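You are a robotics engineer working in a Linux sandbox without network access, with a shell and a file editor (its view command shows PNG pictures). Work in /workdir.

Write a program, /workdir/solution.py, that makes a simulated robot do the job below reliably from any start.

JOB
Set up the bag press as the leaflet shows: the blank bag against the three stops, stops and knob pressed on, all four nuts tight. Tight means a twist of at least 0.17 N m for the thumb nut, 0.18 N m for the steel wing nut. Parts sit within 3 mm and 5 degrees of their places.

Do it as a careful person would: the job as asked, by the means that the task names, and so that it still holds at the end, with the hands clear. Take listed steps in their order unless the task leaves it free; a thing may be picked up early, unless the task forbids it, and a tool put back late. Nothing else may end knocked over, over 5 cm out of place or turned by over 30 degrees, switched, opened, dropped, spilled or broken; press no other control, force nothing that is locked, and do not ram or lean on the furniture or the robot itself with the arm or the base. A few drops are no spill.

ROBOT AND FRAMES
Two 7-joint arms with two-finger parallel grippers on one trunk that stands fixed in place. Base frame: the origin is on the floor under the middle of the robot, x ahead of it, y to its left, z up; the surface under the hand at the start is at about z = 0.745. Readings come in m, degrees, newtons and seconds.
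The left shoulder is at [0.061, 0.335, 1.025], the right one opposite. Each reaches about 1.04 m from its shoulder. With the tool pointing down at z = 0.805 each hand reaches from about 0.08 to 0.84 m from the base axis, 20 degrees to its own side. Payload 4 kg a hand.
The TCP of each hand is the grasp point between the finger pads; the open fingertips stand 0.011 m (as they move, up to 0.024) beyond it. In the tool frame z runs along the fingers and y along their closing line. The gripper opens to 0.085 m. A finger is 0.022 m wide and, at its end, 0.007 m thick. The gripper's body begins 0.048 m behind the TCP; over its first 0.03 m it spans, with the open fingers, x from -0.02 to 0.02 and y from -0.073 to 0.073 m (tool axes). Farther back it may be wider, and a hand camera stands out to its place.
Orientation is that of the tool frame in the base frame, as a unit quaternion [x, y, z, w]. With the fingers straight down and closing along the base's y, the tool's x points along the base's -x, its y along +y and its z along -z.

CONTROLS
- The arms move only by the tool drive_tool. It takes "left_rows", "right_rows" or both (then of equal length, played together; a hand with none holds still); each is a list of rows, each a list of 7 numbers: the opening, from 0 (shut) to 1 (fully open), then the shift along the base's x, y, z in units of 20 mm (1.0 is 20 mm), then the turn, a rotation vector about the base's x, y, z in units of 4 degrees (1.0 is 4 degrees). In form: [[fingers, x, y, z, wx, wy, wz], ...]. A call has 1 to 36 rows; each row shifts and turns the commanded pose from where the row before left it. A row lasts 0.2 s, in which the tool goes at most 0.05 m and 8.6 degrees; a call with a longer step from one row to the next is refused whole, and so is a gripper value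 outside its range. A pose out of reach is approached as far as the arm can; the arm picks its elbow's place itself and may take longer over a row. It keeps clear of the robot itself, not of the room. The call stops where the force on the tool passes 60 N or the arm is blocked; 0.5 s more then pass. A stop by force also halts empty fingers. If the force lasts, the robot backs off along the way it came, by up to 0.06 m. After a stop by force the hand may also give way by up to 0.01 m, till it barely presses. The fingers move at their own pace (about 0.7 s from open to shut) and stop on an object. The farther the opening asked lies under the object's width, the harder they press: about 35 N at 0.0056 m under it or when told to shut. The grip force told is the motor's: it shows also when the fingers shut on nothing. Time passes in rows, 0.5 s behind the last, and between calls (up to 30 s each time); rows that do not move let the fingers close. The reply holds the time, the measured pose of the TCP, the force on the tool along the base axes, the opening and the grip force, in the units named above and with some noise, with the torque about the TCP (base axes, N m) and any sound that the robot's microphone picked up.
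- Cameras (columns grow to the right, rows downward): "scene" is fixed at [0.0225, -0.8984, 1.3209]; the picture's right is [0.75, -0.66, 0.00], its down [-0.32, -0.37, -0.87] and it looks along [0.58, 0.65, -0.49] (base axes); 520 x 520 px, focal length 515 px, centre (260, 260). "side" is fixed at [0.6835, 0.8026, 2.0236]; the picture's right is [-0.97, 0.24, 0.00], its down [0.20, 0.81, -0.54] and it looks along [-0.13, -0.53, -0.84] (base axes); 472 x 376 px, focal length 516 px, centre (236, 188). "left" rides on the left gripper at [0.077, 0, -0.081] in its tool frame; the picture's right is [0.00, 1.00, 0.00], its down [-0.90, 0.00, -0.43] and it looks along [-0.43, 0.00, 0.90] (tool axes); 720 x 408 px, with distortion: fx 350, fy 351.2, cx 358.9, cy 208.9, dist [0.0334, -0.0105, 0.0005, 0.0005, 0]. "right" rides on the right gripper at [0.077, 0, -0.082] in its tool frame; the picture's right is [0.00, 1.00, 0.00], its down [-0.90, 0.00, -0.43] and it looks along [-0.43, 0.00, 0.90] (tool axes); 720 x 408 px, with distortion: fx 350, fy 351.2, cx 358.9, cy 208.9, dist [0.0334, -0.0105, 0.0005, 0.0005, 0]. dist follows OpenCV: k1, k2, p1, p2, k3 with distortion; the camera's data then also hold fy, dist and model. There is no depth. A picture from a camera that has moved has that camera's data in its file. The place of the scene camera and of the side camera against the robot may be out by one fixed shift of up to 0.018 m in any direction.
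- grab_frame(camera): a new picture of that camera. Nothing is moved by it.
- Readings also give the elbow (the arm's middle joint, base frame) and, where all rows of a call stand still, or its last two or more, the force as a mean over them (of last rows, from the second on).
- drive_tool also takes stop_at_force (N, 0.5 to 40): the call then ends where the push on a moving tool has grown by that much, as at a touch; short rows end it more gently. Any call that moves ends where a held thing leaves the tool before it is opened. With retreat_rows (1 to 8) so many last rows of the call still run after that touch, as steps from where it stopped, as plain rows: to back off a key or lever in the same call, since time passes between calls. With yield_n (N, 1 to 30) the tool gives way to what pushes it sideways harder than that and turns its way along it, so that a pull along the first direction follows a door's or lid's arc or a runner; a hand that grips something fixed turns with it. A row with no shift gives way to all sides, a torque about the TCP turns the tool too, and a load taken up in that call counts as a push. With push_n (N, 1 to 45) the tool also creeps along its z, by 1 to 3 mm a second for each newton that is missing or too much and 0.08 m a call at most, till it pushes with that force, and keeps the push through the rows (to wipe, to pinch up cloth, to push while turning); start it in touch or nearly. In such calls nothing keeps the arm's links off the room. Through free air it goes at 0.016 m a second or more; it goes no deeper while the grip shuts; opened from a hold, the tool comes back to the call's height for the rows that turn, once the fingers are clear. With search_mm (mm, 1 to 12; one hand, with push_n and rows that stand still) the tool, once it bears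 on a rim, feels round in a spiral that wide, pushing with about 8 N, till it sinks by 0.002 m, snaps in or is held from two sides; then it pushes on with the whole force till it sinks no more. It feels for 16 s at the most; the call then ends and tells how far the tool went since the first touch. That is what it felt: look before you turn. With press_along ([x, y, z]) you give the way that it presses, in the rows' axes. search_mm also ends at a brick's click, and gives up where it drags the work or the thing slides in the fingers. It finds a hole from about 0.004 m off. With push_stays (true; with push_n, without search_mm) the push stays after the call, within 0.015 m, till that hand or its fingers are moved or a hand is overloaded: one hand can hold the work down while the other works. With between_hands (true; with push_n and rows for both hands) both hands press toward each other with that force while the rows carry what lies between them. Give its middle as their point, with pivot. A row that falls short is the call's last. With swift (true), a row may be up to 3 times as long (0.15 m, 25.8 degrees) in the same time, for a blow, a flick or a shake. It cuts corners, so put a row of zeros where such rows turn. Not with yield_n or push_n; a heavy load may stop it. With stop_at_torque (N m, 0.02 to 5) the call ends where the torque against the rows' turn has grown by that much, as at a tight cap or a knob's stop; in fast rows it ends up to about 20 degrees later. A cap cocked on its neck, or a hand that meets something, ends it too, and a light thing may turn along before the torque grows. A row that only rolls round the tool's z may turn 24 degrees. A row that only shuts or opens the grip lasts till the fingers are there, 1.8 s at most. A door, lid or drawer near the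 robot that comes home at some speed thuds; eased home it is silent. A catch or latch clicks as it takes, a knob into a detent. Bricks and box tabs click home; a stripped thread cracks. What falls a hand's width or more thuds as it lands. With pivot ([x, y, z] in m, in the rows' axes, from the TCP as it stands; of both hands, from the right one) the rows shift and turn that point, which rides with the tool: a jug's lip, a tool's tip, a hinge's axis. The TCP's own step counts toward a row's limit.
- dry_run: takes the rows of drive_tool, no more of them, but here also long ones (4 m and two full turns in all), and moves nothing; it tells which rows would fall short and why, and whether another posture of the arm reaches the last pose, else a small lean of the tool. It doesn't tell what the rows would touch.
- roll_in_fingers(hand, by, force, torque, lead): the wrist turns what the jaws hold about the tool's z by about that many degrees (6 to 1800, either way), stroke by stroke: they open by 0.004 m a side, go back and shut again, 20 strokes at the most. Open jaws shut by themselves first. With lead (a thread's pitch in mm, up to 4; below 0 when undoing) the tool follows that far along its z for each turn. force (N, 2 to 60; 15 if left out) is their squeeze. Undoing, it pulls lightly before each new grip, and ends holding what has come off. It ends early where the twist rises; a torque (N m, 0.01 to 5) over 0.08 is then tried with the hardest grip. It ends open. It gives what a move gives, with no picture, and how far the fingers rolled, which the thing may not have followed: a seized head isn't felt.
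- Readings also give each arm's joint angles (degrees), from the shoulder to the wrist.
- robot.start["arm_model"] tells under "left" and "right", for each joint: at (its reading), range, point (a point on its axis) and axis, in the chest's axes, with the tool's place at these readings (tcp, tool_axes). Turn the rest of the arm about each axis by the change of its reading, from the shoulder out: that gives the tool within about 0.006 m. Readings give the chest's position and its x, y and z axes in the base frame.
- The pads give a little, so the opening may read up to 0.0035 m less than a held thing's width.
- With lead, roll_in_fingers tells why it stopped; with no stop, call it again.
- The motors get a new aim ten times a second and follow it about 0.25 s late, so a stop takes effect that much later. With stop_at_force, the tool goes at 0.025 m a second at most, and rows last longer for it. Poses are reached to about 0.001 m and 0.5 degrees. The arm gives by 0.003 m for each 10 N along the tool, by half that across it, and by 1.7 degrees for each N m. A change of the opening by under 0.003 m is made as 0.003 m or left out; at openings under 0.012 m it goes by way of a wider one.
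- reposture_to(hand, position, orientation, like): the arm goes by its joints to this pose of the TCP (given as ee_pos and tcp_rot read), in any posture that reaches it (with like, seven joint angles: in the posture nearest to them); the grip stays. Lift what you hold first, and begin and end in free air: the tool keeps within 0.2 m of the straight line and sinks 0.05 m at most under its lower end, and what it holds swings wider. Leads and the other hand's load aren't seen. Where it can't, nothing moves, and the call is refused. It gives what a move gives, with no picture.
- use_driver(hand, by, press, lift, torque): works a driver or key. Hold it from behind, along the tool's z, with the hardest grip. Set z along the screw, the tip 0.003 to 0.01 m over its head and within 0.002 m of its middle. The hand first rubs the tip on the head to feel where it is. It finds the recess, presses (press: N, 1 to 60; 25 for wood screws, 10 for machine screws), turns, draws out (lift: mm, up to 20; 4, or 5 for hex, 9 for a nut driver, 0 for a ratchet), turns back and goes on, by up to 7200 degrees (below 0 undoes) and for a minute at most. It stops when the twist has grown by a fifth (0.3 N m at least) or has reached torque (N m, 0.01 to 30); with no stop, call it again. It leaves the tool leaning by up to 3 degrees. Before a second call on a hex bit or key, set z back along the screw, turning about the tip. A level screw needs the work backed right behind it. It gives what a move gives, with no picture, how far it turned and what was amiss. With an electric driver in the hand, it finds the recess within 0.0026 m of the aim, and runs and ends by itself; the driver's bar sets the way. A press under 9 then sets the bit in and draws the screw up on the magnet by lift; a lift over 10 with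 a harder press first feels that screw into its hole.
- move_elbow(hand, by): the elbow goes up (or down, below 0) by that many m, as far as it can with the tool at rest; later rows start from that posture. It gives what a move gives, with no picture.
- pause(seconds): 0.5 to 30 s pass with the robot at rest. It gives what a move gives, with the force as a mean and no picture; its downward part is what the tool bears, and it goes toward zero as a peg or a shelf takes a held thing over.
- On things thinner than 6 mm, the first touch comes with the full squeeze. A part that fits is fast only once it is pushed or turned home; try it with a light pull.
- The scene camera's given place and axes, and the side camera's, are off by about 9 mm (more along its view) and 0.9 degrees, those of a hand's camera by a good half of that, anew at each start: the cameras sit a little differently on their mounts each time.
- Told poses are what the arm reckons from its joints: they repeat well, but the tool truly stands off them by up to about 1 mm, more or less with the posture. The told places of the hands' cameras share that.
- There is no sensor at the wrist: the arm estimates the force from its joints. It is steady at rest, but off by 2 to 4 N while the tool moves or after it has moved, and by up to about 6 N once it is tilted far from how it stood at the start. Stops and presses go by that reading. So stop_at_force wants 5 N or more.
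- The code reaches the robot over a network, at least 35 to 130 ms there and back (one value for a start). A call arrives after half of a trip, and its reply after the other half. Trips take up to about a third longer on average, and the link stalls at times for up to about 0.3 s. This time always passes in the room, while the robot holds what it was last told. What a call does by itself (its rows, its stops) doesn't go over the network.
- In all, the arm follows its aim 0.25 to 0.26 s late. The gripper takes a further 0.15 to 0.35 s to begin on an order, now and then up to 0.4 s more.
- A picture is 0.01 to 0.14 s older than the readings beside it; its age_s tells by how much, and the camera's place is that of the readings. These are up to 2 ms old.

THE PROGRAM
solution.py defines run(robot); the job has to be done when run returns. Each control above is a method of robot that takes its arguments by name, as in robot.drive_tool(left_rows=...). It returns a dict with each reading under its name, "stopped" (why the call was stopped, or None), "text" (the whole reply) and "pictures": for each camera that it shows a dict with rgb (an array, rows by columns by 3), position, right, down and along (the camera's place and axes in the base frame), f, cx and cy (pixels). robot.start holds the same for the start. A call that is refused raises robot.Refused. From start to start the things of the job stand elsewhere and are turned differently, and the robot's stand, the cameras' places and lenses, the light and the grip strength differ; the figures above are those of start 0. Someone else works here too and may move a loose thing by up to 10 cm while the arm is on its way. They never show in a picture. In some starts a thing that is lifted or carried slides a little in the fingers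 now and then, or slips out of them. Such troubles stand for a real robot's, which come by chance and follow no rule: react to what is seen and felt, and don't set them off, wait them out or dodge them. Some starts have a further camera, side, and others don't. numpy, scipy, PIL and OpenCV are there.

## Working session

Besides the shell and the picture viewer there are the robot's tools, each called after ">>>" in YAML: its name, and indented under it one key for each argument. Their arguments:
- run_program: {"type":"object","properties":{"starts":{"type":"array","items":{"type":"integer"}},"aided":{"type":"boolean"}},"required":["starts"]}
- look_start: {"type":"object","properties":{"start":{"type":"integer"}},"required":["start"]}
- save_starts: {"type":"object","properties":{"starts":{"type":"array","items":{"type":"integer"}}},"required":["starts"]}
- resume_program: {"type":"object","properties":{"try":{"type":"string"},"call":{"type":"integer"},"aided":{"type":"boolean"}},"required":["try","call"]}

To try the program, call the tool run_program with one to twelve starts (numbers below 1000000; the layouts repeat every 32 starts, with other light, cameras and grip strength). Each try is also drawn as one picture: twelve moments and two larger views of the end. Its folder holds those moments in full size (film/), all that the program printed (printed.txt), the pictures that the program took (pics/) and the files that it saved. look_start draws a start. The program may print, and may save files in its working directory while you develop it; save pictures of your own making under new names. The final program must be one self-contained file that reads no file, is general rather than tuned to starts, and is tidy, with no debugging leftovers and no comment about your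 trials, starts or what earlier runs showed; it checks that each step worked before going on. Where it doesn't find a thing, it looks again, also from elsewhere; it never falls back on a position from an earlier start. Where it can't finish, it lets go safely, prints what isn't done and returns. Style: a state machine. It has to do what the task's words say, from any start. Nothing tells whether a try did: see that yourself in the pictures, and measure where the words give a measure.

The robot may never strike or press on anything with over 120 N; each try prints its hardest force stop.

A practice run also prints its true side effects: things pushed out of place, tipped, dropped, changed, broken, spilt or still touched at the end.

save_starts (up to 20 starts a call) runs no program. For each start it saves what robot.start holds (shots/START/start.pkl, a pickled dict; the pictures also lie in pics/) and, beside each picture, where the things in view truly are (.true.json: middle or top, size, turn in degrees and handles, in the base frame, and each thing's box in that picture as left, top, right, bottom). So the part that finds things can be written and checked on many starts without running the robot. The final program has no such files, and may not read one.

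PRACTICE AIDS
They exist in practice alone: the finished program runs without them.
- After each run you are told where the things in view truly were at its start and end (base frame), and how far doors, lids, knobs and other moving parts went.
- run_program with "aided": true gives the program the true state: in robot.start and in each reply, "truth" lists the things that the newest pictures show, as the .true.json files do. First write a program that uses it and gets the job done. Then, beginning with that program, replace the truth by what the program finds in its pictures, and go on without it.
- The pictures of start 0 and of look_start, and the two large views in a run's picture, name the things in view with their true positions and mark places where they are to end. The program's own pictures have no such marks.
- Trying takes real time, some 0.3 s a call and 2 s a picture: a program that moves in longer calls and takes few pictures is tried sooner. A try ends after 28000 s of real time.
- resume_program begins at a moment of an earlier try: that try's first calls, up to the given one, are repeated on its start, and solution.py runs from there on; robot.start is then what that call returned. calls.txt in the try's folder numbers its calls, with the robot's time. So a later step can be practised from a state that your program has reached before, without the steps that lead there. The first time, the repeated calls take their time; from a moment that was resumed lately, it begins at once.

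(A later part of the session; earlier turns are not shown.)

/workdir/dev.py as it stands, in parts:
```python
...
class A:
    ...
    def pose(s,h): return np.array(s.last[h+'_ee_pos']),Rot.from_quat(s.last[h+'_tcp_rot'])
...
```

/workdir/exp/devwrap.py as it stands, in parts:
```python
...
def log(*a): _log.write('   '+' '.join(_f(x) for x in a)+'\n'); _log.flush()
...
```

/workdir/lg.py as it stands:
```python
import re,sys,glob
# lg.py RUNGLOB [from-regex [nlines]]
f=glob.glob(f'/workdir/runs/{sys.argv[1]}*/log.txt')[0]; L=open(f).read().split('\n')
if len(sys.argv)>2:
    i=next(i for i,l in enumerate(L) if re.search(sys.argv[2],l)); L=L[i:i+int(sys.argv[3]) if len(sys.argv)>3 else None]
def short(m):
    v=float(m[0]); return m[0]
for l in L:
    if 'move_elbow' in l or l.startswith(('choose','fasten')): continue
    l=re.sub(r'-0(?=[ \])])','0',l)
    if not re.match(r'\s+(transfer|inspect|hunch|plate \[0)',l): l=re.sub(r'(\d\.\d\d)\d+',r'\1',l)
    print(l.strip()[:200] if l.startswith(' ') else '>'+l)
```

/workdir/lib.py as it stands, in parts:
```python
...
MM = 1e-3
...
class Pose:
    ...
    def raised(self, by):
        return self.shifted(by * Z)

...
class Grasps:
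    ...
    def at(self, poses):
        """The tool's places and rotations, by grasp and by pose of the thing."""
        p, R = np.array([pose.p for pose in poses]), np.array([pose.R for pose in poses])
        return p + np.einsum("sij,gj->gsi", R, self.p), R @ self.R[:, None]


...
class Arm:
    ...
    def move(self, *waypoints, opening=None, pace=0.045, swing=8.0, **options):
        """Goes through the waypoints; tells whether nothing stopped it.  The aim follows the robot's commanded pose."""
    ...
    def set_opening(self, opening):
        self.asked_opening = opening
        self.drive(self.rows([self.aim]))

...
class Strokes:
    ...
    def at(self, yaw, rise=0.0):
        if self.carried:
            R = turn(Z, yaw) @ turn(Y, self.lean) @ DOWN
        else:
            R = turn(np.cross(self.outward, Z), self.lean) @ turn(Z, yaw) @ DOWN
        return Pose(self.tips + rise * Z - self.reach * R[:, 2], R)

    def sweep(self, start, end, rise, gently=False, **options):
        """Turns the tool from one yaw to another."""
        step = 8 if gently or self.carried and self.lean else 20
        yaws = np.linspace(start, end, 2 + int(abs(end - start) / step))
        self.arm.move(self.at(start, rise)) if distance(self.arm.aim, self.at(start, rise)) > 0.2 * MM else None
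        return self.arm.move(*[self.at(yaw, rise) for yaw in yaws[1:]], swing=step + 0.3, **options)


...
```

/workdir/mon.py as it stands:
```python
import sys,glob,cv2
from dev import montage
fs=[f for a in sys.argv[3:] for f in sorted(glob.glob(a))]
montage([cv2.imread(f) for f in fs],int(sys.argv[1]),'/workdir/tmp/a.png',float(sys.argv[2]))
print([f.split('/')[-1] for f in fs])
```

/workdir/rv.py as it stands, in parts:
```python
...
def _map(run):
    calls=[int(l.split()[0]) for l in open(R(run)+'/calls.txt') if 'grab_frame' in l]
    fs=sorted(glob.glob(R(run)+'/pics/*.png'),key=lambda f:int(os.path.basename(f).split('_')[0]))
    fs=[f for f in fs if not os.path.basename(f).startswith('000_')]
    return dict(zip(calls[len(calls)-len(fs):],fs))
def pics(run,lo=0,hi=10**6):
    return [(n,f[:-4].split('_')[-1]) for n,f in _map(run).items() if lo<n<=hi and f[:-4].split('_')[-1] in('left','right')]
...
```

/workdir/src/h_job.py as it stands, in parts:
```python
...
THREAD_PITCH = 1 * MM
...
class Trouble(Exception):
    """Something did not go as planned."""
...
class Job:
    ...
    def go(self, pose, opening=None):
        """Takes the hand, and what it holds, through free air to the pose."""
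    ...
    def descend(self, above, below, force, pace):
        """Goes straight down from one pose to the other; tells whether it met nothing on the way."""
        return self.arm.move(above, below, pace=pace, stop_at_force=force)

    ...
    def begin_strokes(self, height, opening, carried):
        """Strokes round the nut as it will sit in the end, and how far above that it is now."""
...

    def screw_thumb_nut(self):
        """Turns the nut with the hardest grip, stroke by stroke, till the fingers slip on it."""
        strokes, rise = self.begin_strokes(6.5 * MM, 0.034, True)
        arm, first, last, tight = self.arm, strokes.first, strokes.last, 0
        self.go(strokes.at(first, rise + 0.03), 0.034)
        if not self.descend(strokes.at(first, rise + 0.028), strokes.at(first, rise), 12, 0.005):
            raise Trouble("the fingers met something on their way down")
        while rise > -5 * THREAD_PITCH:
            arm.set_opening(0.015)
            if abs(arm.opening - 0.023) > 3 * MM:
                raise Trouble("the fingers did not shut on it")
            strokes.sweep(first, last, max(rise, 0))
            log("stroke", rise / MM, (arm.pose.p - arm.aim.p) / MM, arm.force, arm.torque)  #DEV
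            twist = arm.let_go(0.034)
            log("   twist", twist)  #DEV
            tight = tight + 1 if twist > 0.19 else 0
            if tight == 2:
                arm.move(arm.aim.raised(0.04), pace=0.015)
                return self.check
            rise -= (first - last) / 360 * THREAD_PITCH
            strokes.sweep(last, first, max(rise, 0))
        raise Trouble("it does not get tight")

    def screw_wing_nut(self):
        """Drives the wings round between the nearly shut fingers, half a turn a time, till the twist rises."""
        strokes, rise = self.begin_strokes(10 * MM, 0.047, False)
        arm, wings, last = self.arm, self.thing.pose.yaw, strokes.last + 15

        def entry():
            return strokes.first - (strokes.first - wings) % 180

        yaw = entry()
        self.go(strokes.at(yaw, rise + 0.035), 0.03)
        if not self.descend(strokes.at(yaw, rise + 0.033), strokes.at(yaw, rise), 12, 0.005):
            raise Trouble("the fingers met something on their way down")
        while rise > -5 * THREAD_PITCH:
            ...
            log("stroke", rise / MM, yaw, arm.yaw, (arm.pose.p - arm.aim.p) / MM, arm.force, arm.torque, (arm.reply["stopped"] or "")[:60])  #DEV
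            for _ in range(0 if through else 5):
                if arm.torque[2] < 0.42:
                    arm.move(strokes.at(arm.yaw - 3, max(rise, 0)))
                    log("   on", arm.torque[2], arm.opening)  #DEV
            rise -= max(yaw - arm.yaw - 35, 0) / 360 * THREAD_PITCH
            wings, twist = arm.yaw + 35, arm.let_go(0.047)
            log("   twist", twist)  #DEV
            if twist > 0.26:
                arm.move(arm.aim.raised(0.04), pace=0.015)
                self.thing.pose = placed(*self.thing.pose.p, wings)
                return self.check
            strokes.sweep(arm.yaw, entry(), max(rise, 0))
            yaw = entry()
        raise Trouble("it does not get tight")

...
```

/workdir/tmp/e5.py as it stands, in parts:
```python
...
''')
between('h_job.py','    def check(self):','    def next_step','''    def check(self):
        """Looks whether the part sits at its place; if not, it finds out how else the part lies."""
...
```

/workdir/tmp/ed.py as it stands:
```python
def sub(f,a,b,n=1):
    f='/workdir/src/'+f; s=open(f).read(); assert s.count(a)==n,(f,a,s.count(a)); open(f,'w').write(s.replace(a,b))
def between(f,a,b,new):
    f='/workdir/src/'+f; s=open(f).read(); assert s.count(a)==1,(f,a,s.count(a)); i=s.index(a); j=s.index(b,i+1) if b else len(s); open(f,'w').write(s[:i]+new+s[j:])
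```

```bash
cd /workdir && cat runs/036_start231/log.txt | cut -c1-330
```

```text
   resumed /workdir/runs/035_start231/ck_0338.pkl
fasten thumb nut #338 t0 v1 left
   strokes left 0 131.9 -8.1 5.4
   n 1 rise 5.4 shut 24.00 end 24.00 g 38.3 twist -0.01
   prof [(23.6, (-0.06), (0.3)), (23.6, (-0.13), (0.2)), (23.6, (-0.02), (-0.1)), (23.6, (-0.19), (-0.0)), (23.6, (-0.14), (0.0)), (23.6, (-0.18), (-0.0)), (23.6, (-0.12), (0.0)), (23.6, (-0.13), (-0.0)), (23.6, (-0.15), (0.3)), (23.6, (-0.05), (-0.1)), (23.6, (-0.04), (0.1)), (23.6, (-0.11), (0.2)), (23.6, (-0.1), (0.1))]
   n 2 rise 5.0 shut 23.60 end 23.60 g 38.2 twist 0.01
   n 3 rise 4.6 shut 22.80 end 22.40 g 38.2 twist 0.10
   n 4 rise 4.2 shut 22.00 end 22.00 g 37.9 twist 0.00
   n 5 rise 3.8 shut 22.80 end 22.40 g 37.9 twist -0.01
   n 6 rise 3.5 shut 23.20 end 22.00 g 38.3 twist 0.03
   n 7 rise 3.1 shut 22.80 end 22.40 g 37.7 twist -0.09
   n 8 rise 2.7 shut 23.20 end 22.40 g 38.3 twist 0.08
   n 9 rise 2.3 shut 22.80 end 22.40 g 37.5 twist 0.02
   n 10 rise 1.9 shut 22.80 end 22.40 g 37.5 twist 0.01
   n 11 rise 1.5 shut 22.80 end 22.40 g 37.6 twist -0.02
   n 12 rise 1.1 shut 22.80 end 22.40 g 38.5 twist 0.03
   n 13 rise 0.7 shut 22.80 end 22.40 g 38.2 twist 0.03
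   n 14 rise 0.3 shut 22.80 end 22.40 g 38.1 twist -0.05
   n 15 rise -0.0 shut 22.80 end 22.40 g 37.5 twist -0.04
   n 16 rise -0.4 shut 22.80 end 22.80 g 38.0 twist 0.51
   n 17 rise -0.8 shut 22.40 end 22.40 g 38.3 twist 0.19
   n 18 rise -1.2 shut 22.80 end 22.00 g 37.8 twist -0.02
   n 19 rise -1.6 shut 22.80 end 22.00 g 37.3 twist 0.16
   n 20 rise -2.0 shut 22.80 end 22.00 g 37.8 twist 0.21
   prof [(22.4, (0.08), (0.4)), (22.8, (0.35), (0.8)), (23.2, (0.24), (0.8)), (23.6, (0.31), (0.7)), (24.0, (0.25), (0.6)), (24.0, (0.09), (0.6)), (24.0, (-0.12), (0.2)), (23.6, (-0.08), (0.3)), (23.2, (-0.16), (-0.1)), (22.4, (-0.05), (0.0)), (22.4, (0.13), (1.0)), (23.2, (0.26), (0.6)), (23.6, (0.19), (0.9))]
   n 21 rise -2.4 shut 22.80 end 22.40 g 38.3 twist -0.07
   n 22 rise -2.8 shut 23.20 end 22.40 g 38.2 twist -0.03
```

```bash
cd /workdir && for s in 230 231 233 237 240; do echo == $s; awk '/^screw_wing_nut/{p=1; printf "\n%s: ", $0} /^(choose|recover) /{p=0} p&&/strokes/{printf "%s |", $0} p&&/twist/{printf " %s", $2} p&&/in place/{printf "\n %s", $0} p&&/TROUBLE/{printf " TROUBLE"}' runs/035_start$s/log.txt; echo; done; echo; for s in 230 231 232 233 237 240 242; do awk '/^check thumb/{p=1; next} /^[a-z]/{p=0} p&&/in place/{print FILENAME, $0}' runs/035_start$s/log.txt; done; python3 lg.py 035_start230 'screw_wing_nut' 60
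```

```text
== 230

screw_wing_nut wing nut #647 t1267 v87 right:    strokes right 0 191.3 -128.7 6.7 | 0 0.03 0.03 0 0.01 0.02 0.01 0.03 0.02 0.01 0.04 0.66
    in place [-0.46 -0.138 0.463] [0.255 0.406 145.2] 0.688 0.906
screw_wing_nut wing nut #753 t1492 v95 right:    strokes right 0 182.9 -137.1 6.5 | 0 0 -0.04 0.02 0.01 0.03 0.02 -0.01 0.02 0.03 0.04 0.41
    in place [-0.547 -0.247 -0.554] [-0.217 0.642 157.9] 0.711 0.588
== 231

screw_wing_nut wing nut #1093 t2184 v100 right:    strokes right 4 194.9 -125.1 6.5 | 0.02 0.05 0.02 -0.02 0.04 0.04 0.02 0.02 0.05 0.03 0.02 0.38
    in place [0.103 0.63 0.441] [-0.319 -0.043 158.2] 0.755 0.799
screw_wing_nut wing nut #1210 t2439 v110 right:    strokes right 0 187.0 -133.0 6.4 | 0.02 0.03 -0.08 0 0.04 -0.01 -0.04 0 0.03 0.02 0.01 0.41
    in place [-0.024 -0.501 0.725] [-0.092 0.138 156.8] 0.72 0.539
== 233

screw_wing_nut wing nut #670 t1339 v101 right:    strokes right 0 191.5 -128.5 4.8 | 0.06 0.01 0.01 0.01 -0.01 0.1 -0.02 0 -0.03 0.14 0.05 0.54
    in place [-0.662 0.891 -0.548] [0.665 0.867 145.5] 0.709 0.863
screw_wing_nut wing nut #781 t1602 v111 right:    strokes right 0 183.2 -136.8 6.0 | 0.05 -0.01 0 0.02 -0.04 -0.01 0.01 0.03 0.03 0.03 0.02 0.53
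    in place [-0.718 0.632 -0.904] [0.197 -0.061 149.8] 0.705 0.634
== 237

screw_wing_nut wing nut #830 t1630 v93 right:    strokes right 0 187.6 -132.4 6.0 | 0.01 0.03 0.02 0.02 0 -0.06 0 0.03 0.01 0.04 -0.01 0.54
    in place [0.571 -3.1 0.773] [-0.159 -0.021 155.8] 0.715 0.585
screw_wing_nut wing nut #955 t1894 v102 right:    strokes right 0 178.6 -141.4 6.5 | 0.04 0.02 0.02 0.01 0.03 0.02 -0.04 0.04 0.02 0.02 0.04 0.03 0.69
    in place [-0.419 -0.72 0.477] [-0.185 0.548 139.5] 0.7 0.914
== 240

screw_wing_nut wing nut #992 t2198 v129 left:    strokes left 4 139.3 -180.7 5.1 | 0.03 0.01 0.03 0.02 0.01 0.03 0.25 -0.04 0.03 -0.1 -0.06 0.03 0.3
    in place [-0.388 2.2 -0.616] [-0.096 0.189 151.3] 0.686 0.598
screw_wing_nut wing nut #1098 t2431 v137 right:    strokes right 8 183.6 -136.4 6.4 | 0.02 0.02 0.01 0.01 0.02 0.04 0.07 0.08 0.02 0.07 0.01 0.69
    in place [-0.047 -1.007 -0.546] [0.651 0.288 142.1] 0.707 0.837

runs/035_start230/log.txt    in place [1.418 1.014 -2.3] [0.291 -0.586 0.098] 0.755 0.825
runs/035_start230/log.txt    in place [-1.247 -0.037 -0.816] [0.22 -0.345 0.201] 0.824 0.919
runs/035_start231/log.txt    in place [-1.414 -0.223 -1.228] [-0.217 0.261 0.467] 0.826 0.908
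runs/035_start231/log.txt    in place [0.434 1.465 -0.61] [-0.051 -0.369 -1.145] 0.844 0.916
runs/035_start232/log.txt    in place [-0.629 0.842 -1.977] [0.434 0.823 1.495] 0.755 0.89
runs/035_start232/log.txt    in place [0.958 1.24 -1.608] [0.445 -0.151 0.695] 0.755 0.877
runs/035_start233/log.txt    in place [-0.128 -0.468 0.344] [-0.341 0.592 1.256] 0.797 0.872
runs/035_start233/log.txt    in place [-3.8 -2.3 -0.022] [0.154 -0.158 0.996] 0.845 0.914
runs/035_start237/log.txt    in place [0.975 -0.435 1.296] [0.192 -0.231 0.022] 0.697 0.786
runs/035_start237/log.txt    in place [-1.245 -1.542 -0.089] [0.489 -0.322 -1.706] 0.797 0.941
runs/035_start240/log.txt    in place [-0.464 0.268 2.4] [0.493 0.543 0.732] 0.722 0.906
runs/035_start240/log.txt    in place [0.441 -1.621 -1.179] [0.432 1.6 0.514] 0.745 0.912
runs/035_start242/log.txt    in place [-0.238 -1.234 -1.05] [0.035 0.948 -0.061] 0.827 0.907
runs/035_start242/log.txt    in place [-0.088 0.362 -2.2] [-0.067 -0.71 -1.424] 0.746 0.893
>screw_wing_nut wing nut #647 t1267 v87 right
strokes right 0 191.3 -128.7 6.7
stroke 6.7 179.7 -113.7 [-0.05 0.95 -0.02] [-2.0 2.4 1.6] [-0.28 0.01 0.09]
twist 0
stroke 6.0 101.3 -113.7 [-0.25 -0.14 -0.40] [0.3 0.6 -0.1] [-0.17 0.32 0.04]
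twist 0.03
stroke 5.5 101.3 -113.7 [-0.55 0.25 -0.40] [1.1 0.1 0.7] [-0.12 0.32 0.14]
twist 0.03
stroke 5.0 101.3 -113.7 [-0.35 0.05 -0.10] [-0.8 -0.3 0.1] [-0.05 0.1 0.19]
twist 0
stroke 4.5 101.3 -113.7 [-0.35 -0.04 -0.50] [-0.5 0.3 0.4] [-0.04 0.07 0.21]
twist 0.01
stroke 4.0 101.3 -113.7 [-0.25 -0.14 -0.20] [-0.7 -1.2 0.4] [0.13 0.18 -0.03]
twist 0.02
stroke 3.5 101.3 -113.7 [-0.25 0.25 -0.00] [0.7 0.4 0.8] [0.09 0.29 0.02]
twist 0.01
stroke 3.0 101.3 -113.7 [-0.25 0.25 -0.00] [-1.3 -0.9 0.2] [0.13 0.4 0.09]
twist 0.03
stroke 2.5 101.3 -113.7 [-0.35 0.35 -0.60] [0 0.3 1.2] [-0.06 0.25 0.1]
twist 0.02
stroke 1.98 101.3 -113.7 [-0.25 -0.14 -0.50] [-0.5 0.6 -0.7] [-0.14 0.12 0.1]
twist 0.01
stroke 1.48 101.3 -113.7 [-0.15 0.05 -0.80] [0.5 -0.7 0.2] [-0.06 0.35 0.01]
twist 0.04
stroke 0.98 101.3 -53.2 [0 0 0] [1.6 1.1 0.4] [-0.07 0.48 -0.02] stopped in row 20 (right hand): the torque grew by the amoun
on 0 0.02
on 0.05 0.02
on 0.04 0.02
on 0.55 0.01
twist 0.66
>check wing nut #713 t1428 v87 right
in place [-0.46 -0.13 0.46] [0.25 0.40 145.2] 0.68 0.90
>inspect wing nut #718 t1434 v88 right
inspect wing nut ([0.388 1.674 0.987] [0.465 -0.358 0.761] -77.0 90.0 0.965)
>plan wing nut #722 t1441 v89 right
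transfer right STAGE 5.7 w 38.1 pick [0.478 -0.355 0.777] 13.0 [-2.3 9.7 0] put [0.477 -0.368 0.774] 103.0 [62.4 14.4 0]
>grasp wing nut #722 t1441 v89 right
pregrasp [0.10 0.11 0] [0 0 -0.50] (101.7 161.3) 0.61
gripped 0.03 0.03 [0.01 -0.46 1.14]
>carry wing nut #728 t1452 v90 right
held ([-0.92 -0.00 0] [0 0.00 0]) ([-1.91 -0.00 1.18] [-0.00 2.9 0.00]) (0.42 0.43)
>set_down wing nut #731 t1461 v91 right
set down [0.13 -0.11 0.65] None
>inspect wing nut #735 t1466 v91 right
inspect wing nut ([0.574 -4.2 -2.3] [0.475 -0.358 0.754] 171.6 0 1.144)
>plan wing nut #739 t1470 v92 right
transfer right final 0.626 w 15.0 pick [0.475 -0.358 0.784] -8.4 [0 0 0] put [0.651 -0.087 0.833] -0.154 [0 0 0]
>grasp wing nut #739 t1470 v92 right
pregrasp [-0.11 -0.77 0] [0 0 -0.49] (103.7 156.2) 0.65
gripped 0.01 0.01 [0.22 -0.42 -0.29]
>carry wing nut #745 t1480 v93 right
held ([-0.46 0.00 0] [0 -0.00 0]) ([-0.72 0.00 0.39] [0.00 -0.96 0.00]) (0.52 0.54)
base [-1.06 0 0] 0.94
>seat wing nut #748 t1485 v95 right
```

```bash
cd /workdir && cat > tmp/e1.py <<'E'
from ed import *
between('h_job.py','    def screw_thumb_nut(self):','    def screw_wing_nut(self):','''    def screw_thumb_nut(self):
        """Turns the nut with the hardest grip, stroke by stroke, till it stands and its corners force the fingers apart."""
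        strokes, rise = self.begin_strokes(6.5 * MM, 0.034, True)
        arm, first, last = self.arm, strokes.first, strokes.last
        self.go(strokes.at(first, rise + 0.03), 0.034)
        if not self.descend(strokes.at(first, rise + 0.028), strokes.at(first, rise), 12, 0.005):
            raise Trouble("the fingers met something on their way down")
        while rise > -6 * THREAD_PITCH:
            arm.set_opening(0.015)
            if abs(arm.opening - 0.023) > 3 * MM:
                raise Trouble("the fingers did not shut on it")
            openings = []
            for start, end in itertools.pairwise([first, *np.linspace(last, last + 44, 5 if rise < MM else 1)[::-1]]):
                strokes.sweep(start, end, max(rise, 0))
                openings.append(arm.opening)
            log("stroke", rise / MM, (arm.pose.p - arm.aim.p) / MM, arm.force, np.round(np.array(openings) / MM, 1))  #DEV
            arm.set_opening(0.034)
            if (openings - np.minimum.accumulate(openings)).max() > 0.6 * MM:
                arm.move(arm.aim.raised(0.04), pace=0.015)
                return self.check
            rise -= (first - last) / 360 * THREAD_PITCH
            strokes.sweep(last, first, max(rise, 0))
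        raise Trouble("it does not get tight")

''')
sub('h_job.py','''        arm, wings, last = self.arm, self.thing.pose.yaw, strokes.last + 15
''','''        arm, wings, last, tight = self.arm, self.thing.pose.yaw, strokes.last + 15, 0
''')
sub('h_job.py','''            if twist > 0.26:
''','''            tight = tight + 1 if twist > 0.26 else 0
            if tight == 2:
''')
sub('h_job.py','half a turn a time, till the twist rises."""','half a turn a time, till the twist rises twice running."""')
E
cd tmp && cat ed.py && python3 e1.py; cd ..; python3 --version; python3 lg.py 035_start232 'choose screen' 90
```

```text
def sub(f,a,b,n=1):
    f='/workdir/src/'+f; s=open(f).read(); assert s.count(a)==n,(f,a,s.count(a)); open(f,'w').write(s.replace(a,b))
def between(f,a,b,new):
    f='/workdir/src/'+f; s=open(f).read(); assert s.count(a)==1,(f,a,s.count(a)); i=s.index(a); j=s.index(b,i+1) if b else len(s); open(f,'w').write(s[:i]+new+s[j:])
Python 3.13.15
>inspect screen #512 t983 v69 left
inspect screen ([0.017 -0.311 -0.33] [0.397 0.337 0.752] -0.593 0.125 0.956)
>plan screen #516 t990 v70 left
transfer left final 0.237 w 20.0 pick [0.487 0.336 0.783] 89.4 [-0.125 -0.001 0] put [0.495 -0.119 0.806] -0.209 [0 0 0]
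>sight_bar screen #516 t990 v70 left
base [-0.67 0.89 0.00] 0.70
>grasp screen #520 t994 v71 left
pregrasp [-0.49 -1.20 0.00] [-0.00 0.00 -0.08] (146.7 197.0) 0.73
gripped 0.02 0.02 [0.58 -0.19 -0.09]
>carry screen #526 t1004 v72 left
held ([-0.43 0.03 0] [0.00 -0.00 0.00]) ([-0.43 0.02 0.31] [0.00 -0.11 0.03]) (0.79 0.82)
>seat screen #528 t1010 v73 left
seat [0.12 0.17 -0.90] [0.80 -0.11 0.08] [1.2 1.6 3.3] stopped in row 8 (left hand): the force on the too
>check screen #536 t1021 v73 left
in place [0.80 2.0 3.2] [2.5 0.06 0.06] 0.76 0.37
TROUBLE it does not sit at its place
>recover screen #540 t1024 v74 left
>track_plate screen #540 t1024 v74 left
plate [1.35 0.87 0] 0.07 (1.10)
>inspect screen #544 t1028 v74 left
in place [-0.30 1.31 2.9] [2.4 0.02 0.01] 0.78 0.38
>check screen #548 t1030 v75 left
in place [-0.41 1.53 2.8] [2.5 0.12 0.02] 0.77 0.38
>inspect jaw #552 t1033 v76 left
inspect jaw ([-0.344 -0.407 0.019] [0.484 -0.383 0.76] -90.1 13.5 1.3)
>plan jaw #557 t1042 v77 right
transfer right final 1.931 w 24.0 pick [0.477 -0.382 0.787] -0.147 [-0.022 -8.5 0] put [0.599 0.028 0.823] -0.134 [0.012 5.0 0]
>grasp jaw #557 t1042 v77 right
pregrasp [0.26 0.05 -0.00] [0 0 -0.07] (109.0 139.5) 0.76
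gripped 0.02 0.02 [-0.44 -0.06 -0.32]
>carry jaw #563 t1050 v78 right
held ([1.56 0 0.00] [0 0.00 0]) ([1.08 -0.01 0.75] [-0.00 -0.37 0]) (0.65 0.69)
base [-1.78 -2.7 0] 0.68
>seat jaw #565 t1054 v80 right
seat [0.40 -0.39 21.2] [-0.24 0.15 -0.2] [1.3 1.6 1.3] stopped in row 7 (right hand): the force on the to
TEXT (the right tool went since the first touch: [0.00, 0.00, -0.00])
seat [2.8 1.60 7.6] [-0.43 0.84 0.61] [-10.3 -7.0 12.2]
TEXT (the right tool went since the first touch: [-0.00, -0.00, -0.00])
seat [0.00 -2.2 6.7] [2.3 -2.7 1.17] [-0.9 1.5 10.3]
TEXT (the right tool went since the first touch: [0.00, 0.00, -0.00])
seat [1.30 0.60 6.5] [2.3 -2.3 2.3] [-3.9 -2.8 9.9]
TEXT (the right tool went since the first touch: [-0.00, -0.00, -0.00])
seat [-0.19 -3.1 6.4] [2.7 -3.9 0.93] [0.9 -0.6 8.7]
TROUBLE it does not go down
>recover jaw #572 t1127 v80 right
MISS [-1.7 1.7 -4.7] [0.11 0.00 -0.00] [1.2 1.2 0.3]
>set_down jaw #573 t1128 v80 right
MISS [-1.73 1.70 -5.9] [-0.21 -0.14 -0.25] [-1.9 0.6 3.4]
go failed True None [0.00 -0.00 0.00]
set down [0.06 0.10 0.22] None
>inspect jaw #579 t1139 v80 right
inspect jaw ([-0.347 -0.82 0.098] [0.484 -0.445 0.76] -90.2 13.5 1.29)
>plan jaw #583 t1144 v81 right
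transfer right final 1.663 w 24.0 pick [0.478 -0.445 0.787] -0.172 [-0.025 -8.5 0] put [0.597 0.025 0.823] -0.134 [0.012 5.0 0]
>grasp jaw #583 t1144 v81 right
pregrasp [0.13 0.38 0] [0 0 0.03] (110.1 139.5) 0.77
gripped 0.02 0.02 [0.23 -0.00 -0.42]
>carry jaw #589 t1152 v82 right
held ([1.16 0.00 0] [0 -0.01 0]) ([0.91 -0.00 0.38] [0 -0.88 -0.00]) (0.65 0.69)
base [-0.76 -1.38 0] 0.75
>seat jaw #591 t1157 v84 right
seat [-0.33 1.28 21.4] [-0.12 -0.17 -0.09] [0.9 2.2 2.2] stopped in row 8 (right hand): the force on the to
seat [1.36 0.28 7.6] [0.33 -0.06 -0.11] [0.1 1.5 2.0] stopped in row 2 (right hand): it sank and bears a
TEXT (the right tool went since the first touch: [0.00, -0.00, -0.00])
seat [1.96 -0.81 7.4] [1.05 -0.74 0.54] [4.7 12.1 9.1]
TEXT (the right tool went since the first touch: [0.00, 0.00, 0.0])
seat [3.2 2.2 7.1] [-0.98 1.32 1.09] [0.8 1.5 10.3]
TEXT (the right tool went since the first touch: [-0.00, -0.00, -0.00])
seat [2.6 -0.61 6.7] [-0.67 1.08 0.50] [2.6 8.3 9.0]
TROUBLE it does not go down
>recover jaw #598 t1216 v84 right
MISS [-1.1 -6.0 -6.0] [-0.70 0.34 -0.19] [2.4 1.1 0.5]
>set_down jaw #599 t1217 v84 right
MISS [-0.33 -6.9 -5.6] [-0.22 -0.62 -0.37] [-0.8 0.4 3.3]
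go failed True None [0 0.00 0.00]
set down [0.46 -0.02 0.07] None
>track_plate jaw #604 t1226 v84 right
plate [-0.73 -2.9 0] 0.00 (1.02)
>inspect jaw #608 t1230 v84 right
inspect jaw ([-0.373 -0.862 -0.075] [0.445 0.216 0.76] 0.025 13.5 1.231)
```

```bash
cd /workdir && ls runs/035_start232/pics | awk -F_ '$1>=520 && $1<=552' | grep png | tr '\n' ' '; ls runs/035_start232/film; for s in 230 231 232 233 237 240 242; do echo == $s; awk '/^[a-z_]+ /{s=$2; st=$1} s=="screen" && /seat \[|in place|base \[|held|TROUBLE/{print st, $0}' runs/035_start$s/log.txt | cut -c1-150; done; grep -n "^BAR\b\|^BAR_\|^SCREEN" -A6 src/b_things.py | head -70
```

```text
528_right.png 531_right.png 534_left.png 536_left.png 538_left.png 549_left.png 551_left.png 00_0s.png
01_50s.png
02_117s.png
03_205s.png
04_293s.png
05_410s.png
06_571s.png
07_793s.png
08_1031s.png
09_1285s.png
10_1503s.png
11_1722s.png
== 230
sight_bar    base [0.495 -0.433 0] 0.775
carry    held ([-0.314 -0.01 -0] [0 -0.011 0.001]) ([1.788 -0.011 0.679] [-0.004 -0.192 0.024]) (0.563 0.807)
seat    seat [-0.286 0.161 -3.4] [0.111 0.077 0.015] [0.8 -0.3 4.2] 
check    in place [0.066 -0.734 -1.89] [0.549 0.109 -0.063] 0.704 0.409
== 231
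sight_bar    base [-0.895 1.522 0.001] 0.797
carry    held ([0.523 -0.018 0.001] [0 0.019 -0.002]) ([1.88 -0.013 -0.283] [-0.002 -0.4 -0.006]) (0.659 0.837)
seat    seat [0.117 -0.29 3.8] [-0.916 0.325 -0.256] [-0.9 0.1 0] stopped in row 7 (left hand): the force on the too
seat    seat [1.017 -1.09 -1.924] [0.344 -0.478 -0.256] [-1.6 -0.1 -1.5] stopped in row 2 (left hand): it sank and bears ag
check    in place [1.911 -0.716 -0.719] [-0.338 -0.153 -0.146] 0.796 0.393
== 232
sight_bar    base [-0.677 0.898 0.001] 0.709
carry    held ([-0.432 0.032 0] [0.001 -0.002 0.006]) ([-0.434 0.029 0.312] [0.002 -0.117 0.034]) (0.798 0.822)
seat    seat [0.126 0.179 -0.905] [0.803 -0.114 0.087] [1.2 1.6 3.3] stopped in row 8 (left hand): the force on the too
check    in place [0.805 2.0 3.2] [2.5 0.062 0.069] 0.764 0.37
check    TROUBLE it does not sit at its place
inspect    in place [-0.305 1.319 2.9] [2.4 0.028 0.01] 0.784 0.384
check    in place [-0.415 1.53 2.8] [2.5 0.122 0.021] 0.774 0.386
== 233
sight_bar    base [0.643 1.668 0.001] 0.737
carry    held ([1.02 -0.019 0.001] [-0.001 0.008 0.001]) ([0.803 -0.022 0.084] [-0.012 0.646 0.006]) (0.579 0.738)
seat    seat [0.03 -0.728 0.227] [-0.459 0.107 0.086] [-0.5 1.7 0.5] stopped in row 8 (left hand): the force on the too
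check    in place [0.827 -2.5 3.4] [-2.2 0.057 0.154] 0.699 0.379
check    TROUBLE it does not sit at its place
inspect    in place [-0.89 -1.746 3.2] [-2.4 0.111 0.175] 0.743 0.369
sight_bar    base [-0.772 0.602 0.001] 0.791
carry    held ([1.082 -0.018 0] [-0.001 0.011 -0]) ([0.887 0.005 0.859] [-0.002 0.905 -0.021]) (0.518 0.691)
seat    seat [0.218 0.531 -0.869] [0.114 0.218 -0.108] [-0.4 2.2 -1.2] stopped in row 8 (left hand): the force on the too
check    in place [0.473 -1.304 -0.816] [0.401 0.003 0.07] 0.752 0.374
== 237
sight_bar    base [-0.23 -0.111 0] 0.649
carry    held ([-0.11 -0.015 0] [0 -0.046 -0.002]) ([-1.15 -0.047 0.112] [-0.002 -2.5 -0.018]) (0.613 0.718)
seat    seat [-2.1 0.076 5.4] [0.02 0.174 0.033] [-3.4 -0.4 -1.2] stopped in row 6 (left hand): the force on the too
seat    seat [-1.851 1.776 -0.746] [0.586 0.858 0.185] [-1.2 -0.1 0.1] stopped in row 2 (left hand): it sank and bears ag
check    in place [1.319 0.539 -0.246] [0.119 0.247 0.281] 0.789 0.338
== 240
sight_bar    base [-0.568 1.049 -0] 0.625
carry    held ([0.654 0.008 0] [0 0.015 0.002]) ([0.624 0.013 0.215] [0.001 -0.082 0.022]) (0.801 0.812)
seat    seat [-0.224 0.619 -1.313] [0.115 -0.016 -0.093] [-1.4 1.4 -1.4] stopped in row 8 (left hand): the force on the too
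check    in place [0.628 -0.717 -0.575] [-0.119 -0.113 -0.134] 0.672 0.373
== 242
sight_bar    base [1.097 2.7 0.001] 0.499
carry    held ([0.066 -0.003 0.001] [-0.002 -0.03 0]) ([0.837 -0.002 0.136] [-0.004 -0.537 -0.006]) (0.577 0.807)
seat    seat [-0.547 -1.039 6.5] [-0.341 -0.128 0.091] [-1 -1.9 -1.1] stopped in row 6 (left hand): the force on the too
seat    seat [-2.2 -1.039 -1.628] [-0.094 -0.938 -0.118] [4.2 -3.6 4.6] 
check    in place [-2.1 -1.942 -0.846] [-0.042 0.273 -0.157] 0.734 0.552
123:BAR = Kind("hinge bar", BAR_SHAPE, ["plain"], [((0, 8, 14), Y, 16, 0), ((0, 8, 11), Z, 22, 0.5)], skews=(0, -6, 6, -12, 12, -16, 16))
124-KEEPER = Kind("keeper", KEEPER_SHAPE, ["black"],
125-              [((0, 7, 4.5), X, 24, 0), ((0, -12, 4.5), X, 24, 0.5), ((0, -3, 4.5), Y, 56, 0.6), ((0, -3, 4.5), Z, 9, 0.5)],
126-              [Pose(), Pose((0, 0, 9 * MM), turn(Y, 180))], 2)
127-THUMB_NUT = Kind("thumb nut", THUMB_NUT_SHAPE, ["yellow"], [((0, 0, 10.6), X, 23.4, 0)], ROUND, 2)
128-BAG = Kind("bag", BAG_SHAPE, ["plain"], [((x, 47, 0.5), Z, 4, abs(x) / 150) for x in (-80, -40, 0, 40)], skews=(0, -4, 4, -8, 8))
129:SCREEN = Kind("screen", SCREEN_SHAPE, ["wood"] * 4 + ["green", None],
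130-              [((-90, 0, 12), X, 20, 0), ((90, 0, 12), X, 20, 0), ((0, 85, 12), Y, 20, 0.3)])
131-JAW = Kind("jaw", JAW_SHAPE, ["red"], [((0, -2, 4.2), X, 24, 0), ((0, -6, 4.2), Y, 40, 0.6), ((0, -10, 4.2), Z, 8.3, 0.5)], count=2)
132-WING_NUT = Kind("wing nut", WING_NUT_SHAPE, ["steel"], [((0, 0, 8), Y, 15, 0), ((0, 0, 17), X, 39.4, 1)], TWO_WAYS, 2)
133-KNOB = Kind("knob", KNOB_SHAPE, ["black"], [((0, 0, 19), X, 24, 0)], ROUND)
134-SQUEEGEE = Kind("squeegee", SQUEEGEE_SHAPE, ["wood", "orange"],
135-                [((0, 0, 55), Y, 17.2, 0), ((40, 0, 50), Y, 17.2, 0.7), ((25, 0, 32.8), Z, 65.6, 0.5)], TWO_WAYS)
```

```bash
cd /workdir && ./py mon.py 2 1.0 runs/035_start232/pics/536_left.png runs/035_start232/pics/538_left.png runs/035_start232/pics/549_left.png runs/035_start232/pics/551_left.png; grep -n "BAR_SHAPE =" -B3 -A8 src/b_things.py; grep -n "SCREEN_SHAPE =" -A5 src/b_things.py;  grep -n "^REST_SHAPE =" -A3 src/b_things.py; grep -n "REST_PLACES =" src/*.py
```

```text
['536_left.png', '538_left.png', '549_left.png', '551_left.png']
src/b_shapes.py:21:REST_PLACES = [(-83, -103.7), (83, -103.7)]
```

View /workdir/tmp/a.png

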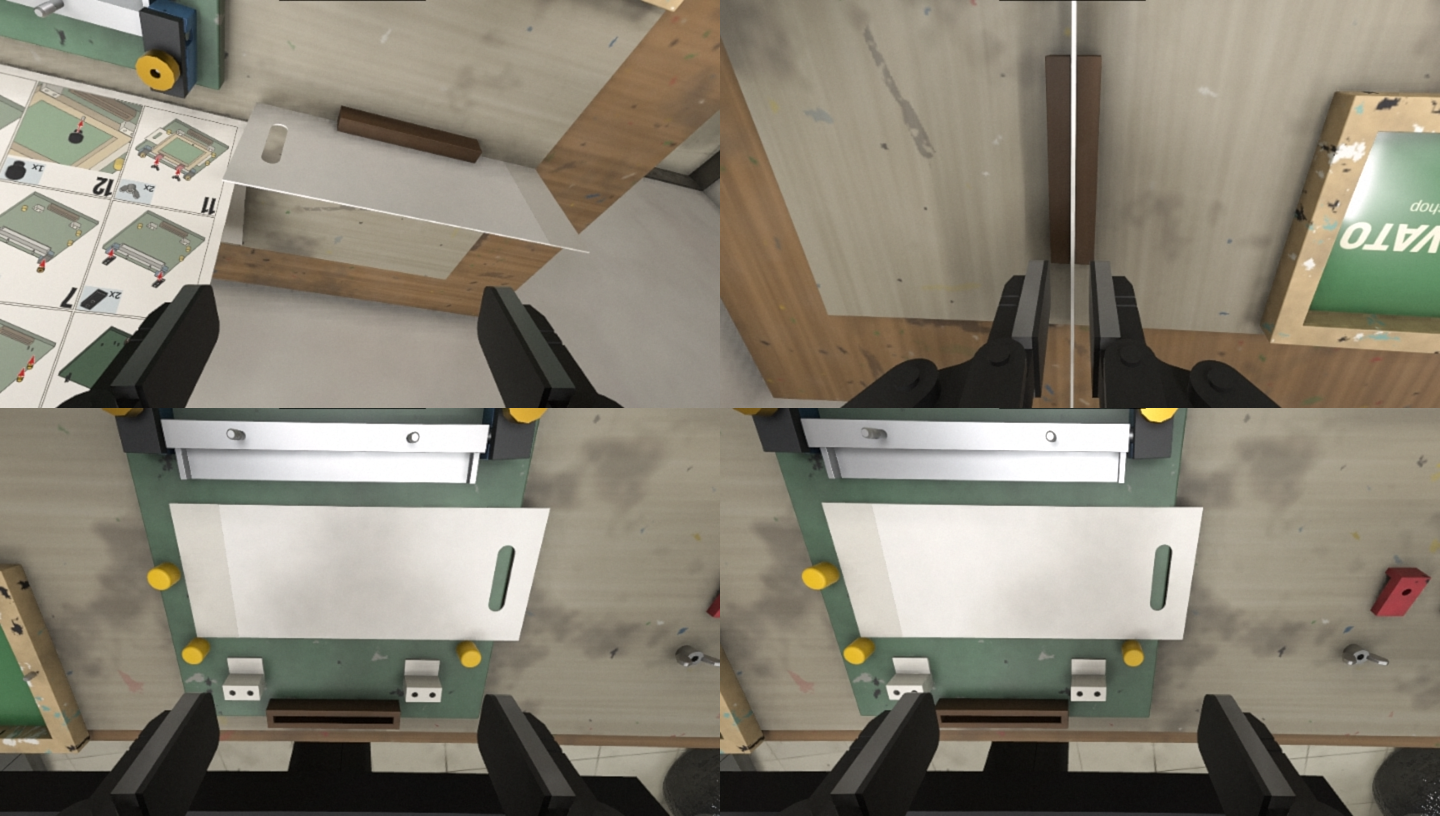

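```bash
cd /workdir && cat rv.py | head -40; grep -n "^BAR_SHAPE\|^SCREEN_SHAPE\|^REST_SHAPE\|^BAR_PINS" -A4 src/b_shapes.py; ./py - <<'E'
import rv
print(rv.pics('035_start232',526,552))
E
```

```text
"""reload a dev run: job at a checkpoint, views at calls"""
import sys,os,glob,json,pickle,re
import lib; from lib import *
from dev import montage
_KINDS={k.name:k for k in list(vars(lib).values()) if isinstance(k,Kind)}
_CLS={c.__name__:c for c in (Pose,Thing,World,Arm,Step,Transfer)}
def _unpack(o,memo):
    if isinstance(o,tuple) and o and isinstance(o[0],str) and o[0]=='@kind': return _KINDS[o[1]]
    if isinstance(o,dict) and '@cls' in o:
        if id(o) not in memo:
            x=memo[id(o)]=object.__new__(_CLS[o['@cls']]); vars(x).update({k:_unpack(v,memo) for k,v in o.items() if k!='@cls'})
            if isinstance(x,Thing): x.shape=x.kind.shape
        return memo[id(o)]
    if isinstance(o,(list,tuple)): return type(o)(_unpack(v,memo) for v in o)
    return o
def R(run): return run if '/' in run else '/workdir/runs/'+run
def job(run,call):
    name,d=pickle.load(open(f'{R(run)}/ck_{call:04d}.pkl','rb')); memo={}
    j=object.__new__(Job); vars(j).update({k:_unpack(v,memo) for k,v in d.items()}); j.name=name
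    for a in j.arms: a.easy_spot=0.75*a.shoulder+0.45*X
    vars(j).setdefault('obstacle',None)
    for t in memo.values():
        if isinstance(t,Thing) and 'base' not in vars(t): t.base=j.world.plate if t.seated or t.kind is PINS else None
    return j
def cks(run): return [int(f[-8:-4]) for f in sorted(glob.glob(R(run)+'/ck_*.pkl'))]
import functools
@functools.cache
def _map(run):
    calls=[int(l.split()[0]) for l in open(R(run)+'/calls.txt') if 'grab_frame' in l]
    fs=sorted(glob.glob(R(run)+'/pics/*.png'),key=lambda f:int(os.path.basename(f).split('_')[0]))
    fs=[f for f in fs if not os.path.basename(f).startswith('000_')]
    return dict(zip(calls[len(calls)-len(fs):],fs))
def pics(run,lo=0,hi=10**6):
    return [(n,f[:-4].split('_')[-1]) for n,f in _map(run).items() if lo<n<=hi and f[:-4].split('_')[-1] in('left','right')]
def picture(run,n,cam):
    f=_map(run)[n][:-4]; p=json.load(open(f+'.json')); p['rgb']=cv2.imread(f+'.png')[:,:,::-1].copy(); return p
def view(j,run,n,cam,opening=None):
    a=[a for a in j.arms if a.side==cam][0]; return a.view(picture(run,n,cam),opening)
def states(run):
    out=[]
34:BAR_PINS = [pin(x, y, 2.8, 44, 22, 0.8) for x, y in BAR_STUDS]
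35-SCREEN_PINS = [pin(0, -85, 3, 29, 20)]
36-
37-STOP_SHAPE = Shape([lathe([(9, 0), (9, 18)])], [disc((0, 0, 0), -Z, 3)], fillet=1.45)
38-THREE_STOPS_SHAPE = Shape([lathe([(9, 0), (9, 18)], xy) for xy in STOP_PINS], fillet=1.45)
39:REST_SHAPE = Shape([box(-16, 16, -8, 8, 0, 22), box(-16, 16, 8, 25, 0, 3)], bores([(-8, 0), (8, 0)], 0, 22, 2.9), fillet=0.2)
40-BLOCK_SHAPE = Shape([box(-11.9, 11.9, -11.8, 25.3, 0, 21), box(-11.9, 11.9, -21.2, -11.8, 0, 9.3),
41-                     box(-11.9, 11.9, -30.5, -21.2, 0, 21)], bores([(0, 0), (0, 17.3)], 0, 21, 3.4), fillet=0.3)
42-KEEPER_SHAPE = Shape([box(-11.8, 11.8, -30.6, 25.1, 0, 9)], bores([(0, 0), (0, 17.3)], 0, 9, 3.5), fillet=0.4)
43-THUMB_NUT_SHAPE = Shape([lathe([(11.8, 5.2), (11.8, 16)]), lathe([(6, 0), (6, 5.2)])], bores([(0, 0)], 0, 16, 3.1))
--
49:BAR_SHAPE = Shape([box(-105, 105, 0, 16, 0, 22), box(-105, 105, -20, 0, 0, 3), box(-105, -101, -20, 0, 3, 12),
50-                   box(101, 105, -20, 0, 3, 12), lathe([(3, -129), (3, 129)], (8.3, 13.8), 16, (1, 2, 0))] + BAR_PINS, step=2.5)
51:SCREEN_SHAPE = Shape(trough(200, 190, 20, 160, 150) + [box(-80, 80, -75, 75, 0, 0.5)] + SCREEN_PINS, step=3)
52-SQUEEGEE_SHAPE = Shape([box(-55, 55, -8.6, 8.6, 26, 65.6), box(-56, 56, -3, 3, 0, 26)], step=2.5)
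53-BAG_SHAPE = Shape([box(-145, 112.3, -57.5, 57.5, 0, 1), box(125.6, 145, -57.5, 57.5, 0, 1),
54-                   box(112.3, 125.6, -57.5, -27.5, 0, 1), box(112.3, 125.6, 27.5, 57.5, 0, 1)], step=3)
55-HOLDER_SHAPE = Shape(trough(128, 22, 17, 116, 8.4), step=2.5)
[(528, 'left'), (538, 'left'), (540, 'left'), (542, 'left'), (544, 'left'), (546, 'left'), (548, 'left'), (550, 'left'), (552, 'left')]
```

```bash
cd /workdir && ./py - <<'E'
import rv,cv2,numpy as np
m=rv._map('035_start232')
ims=[cv2.imread(m[n]) for n in (518,528,538,542,546,550)]
cv2.imwrite('tmp/a.png',np.vstack([np.hstack(ims[i:i+2]) for i in (0,2,4)]))
E
```

```text
(no output)
```

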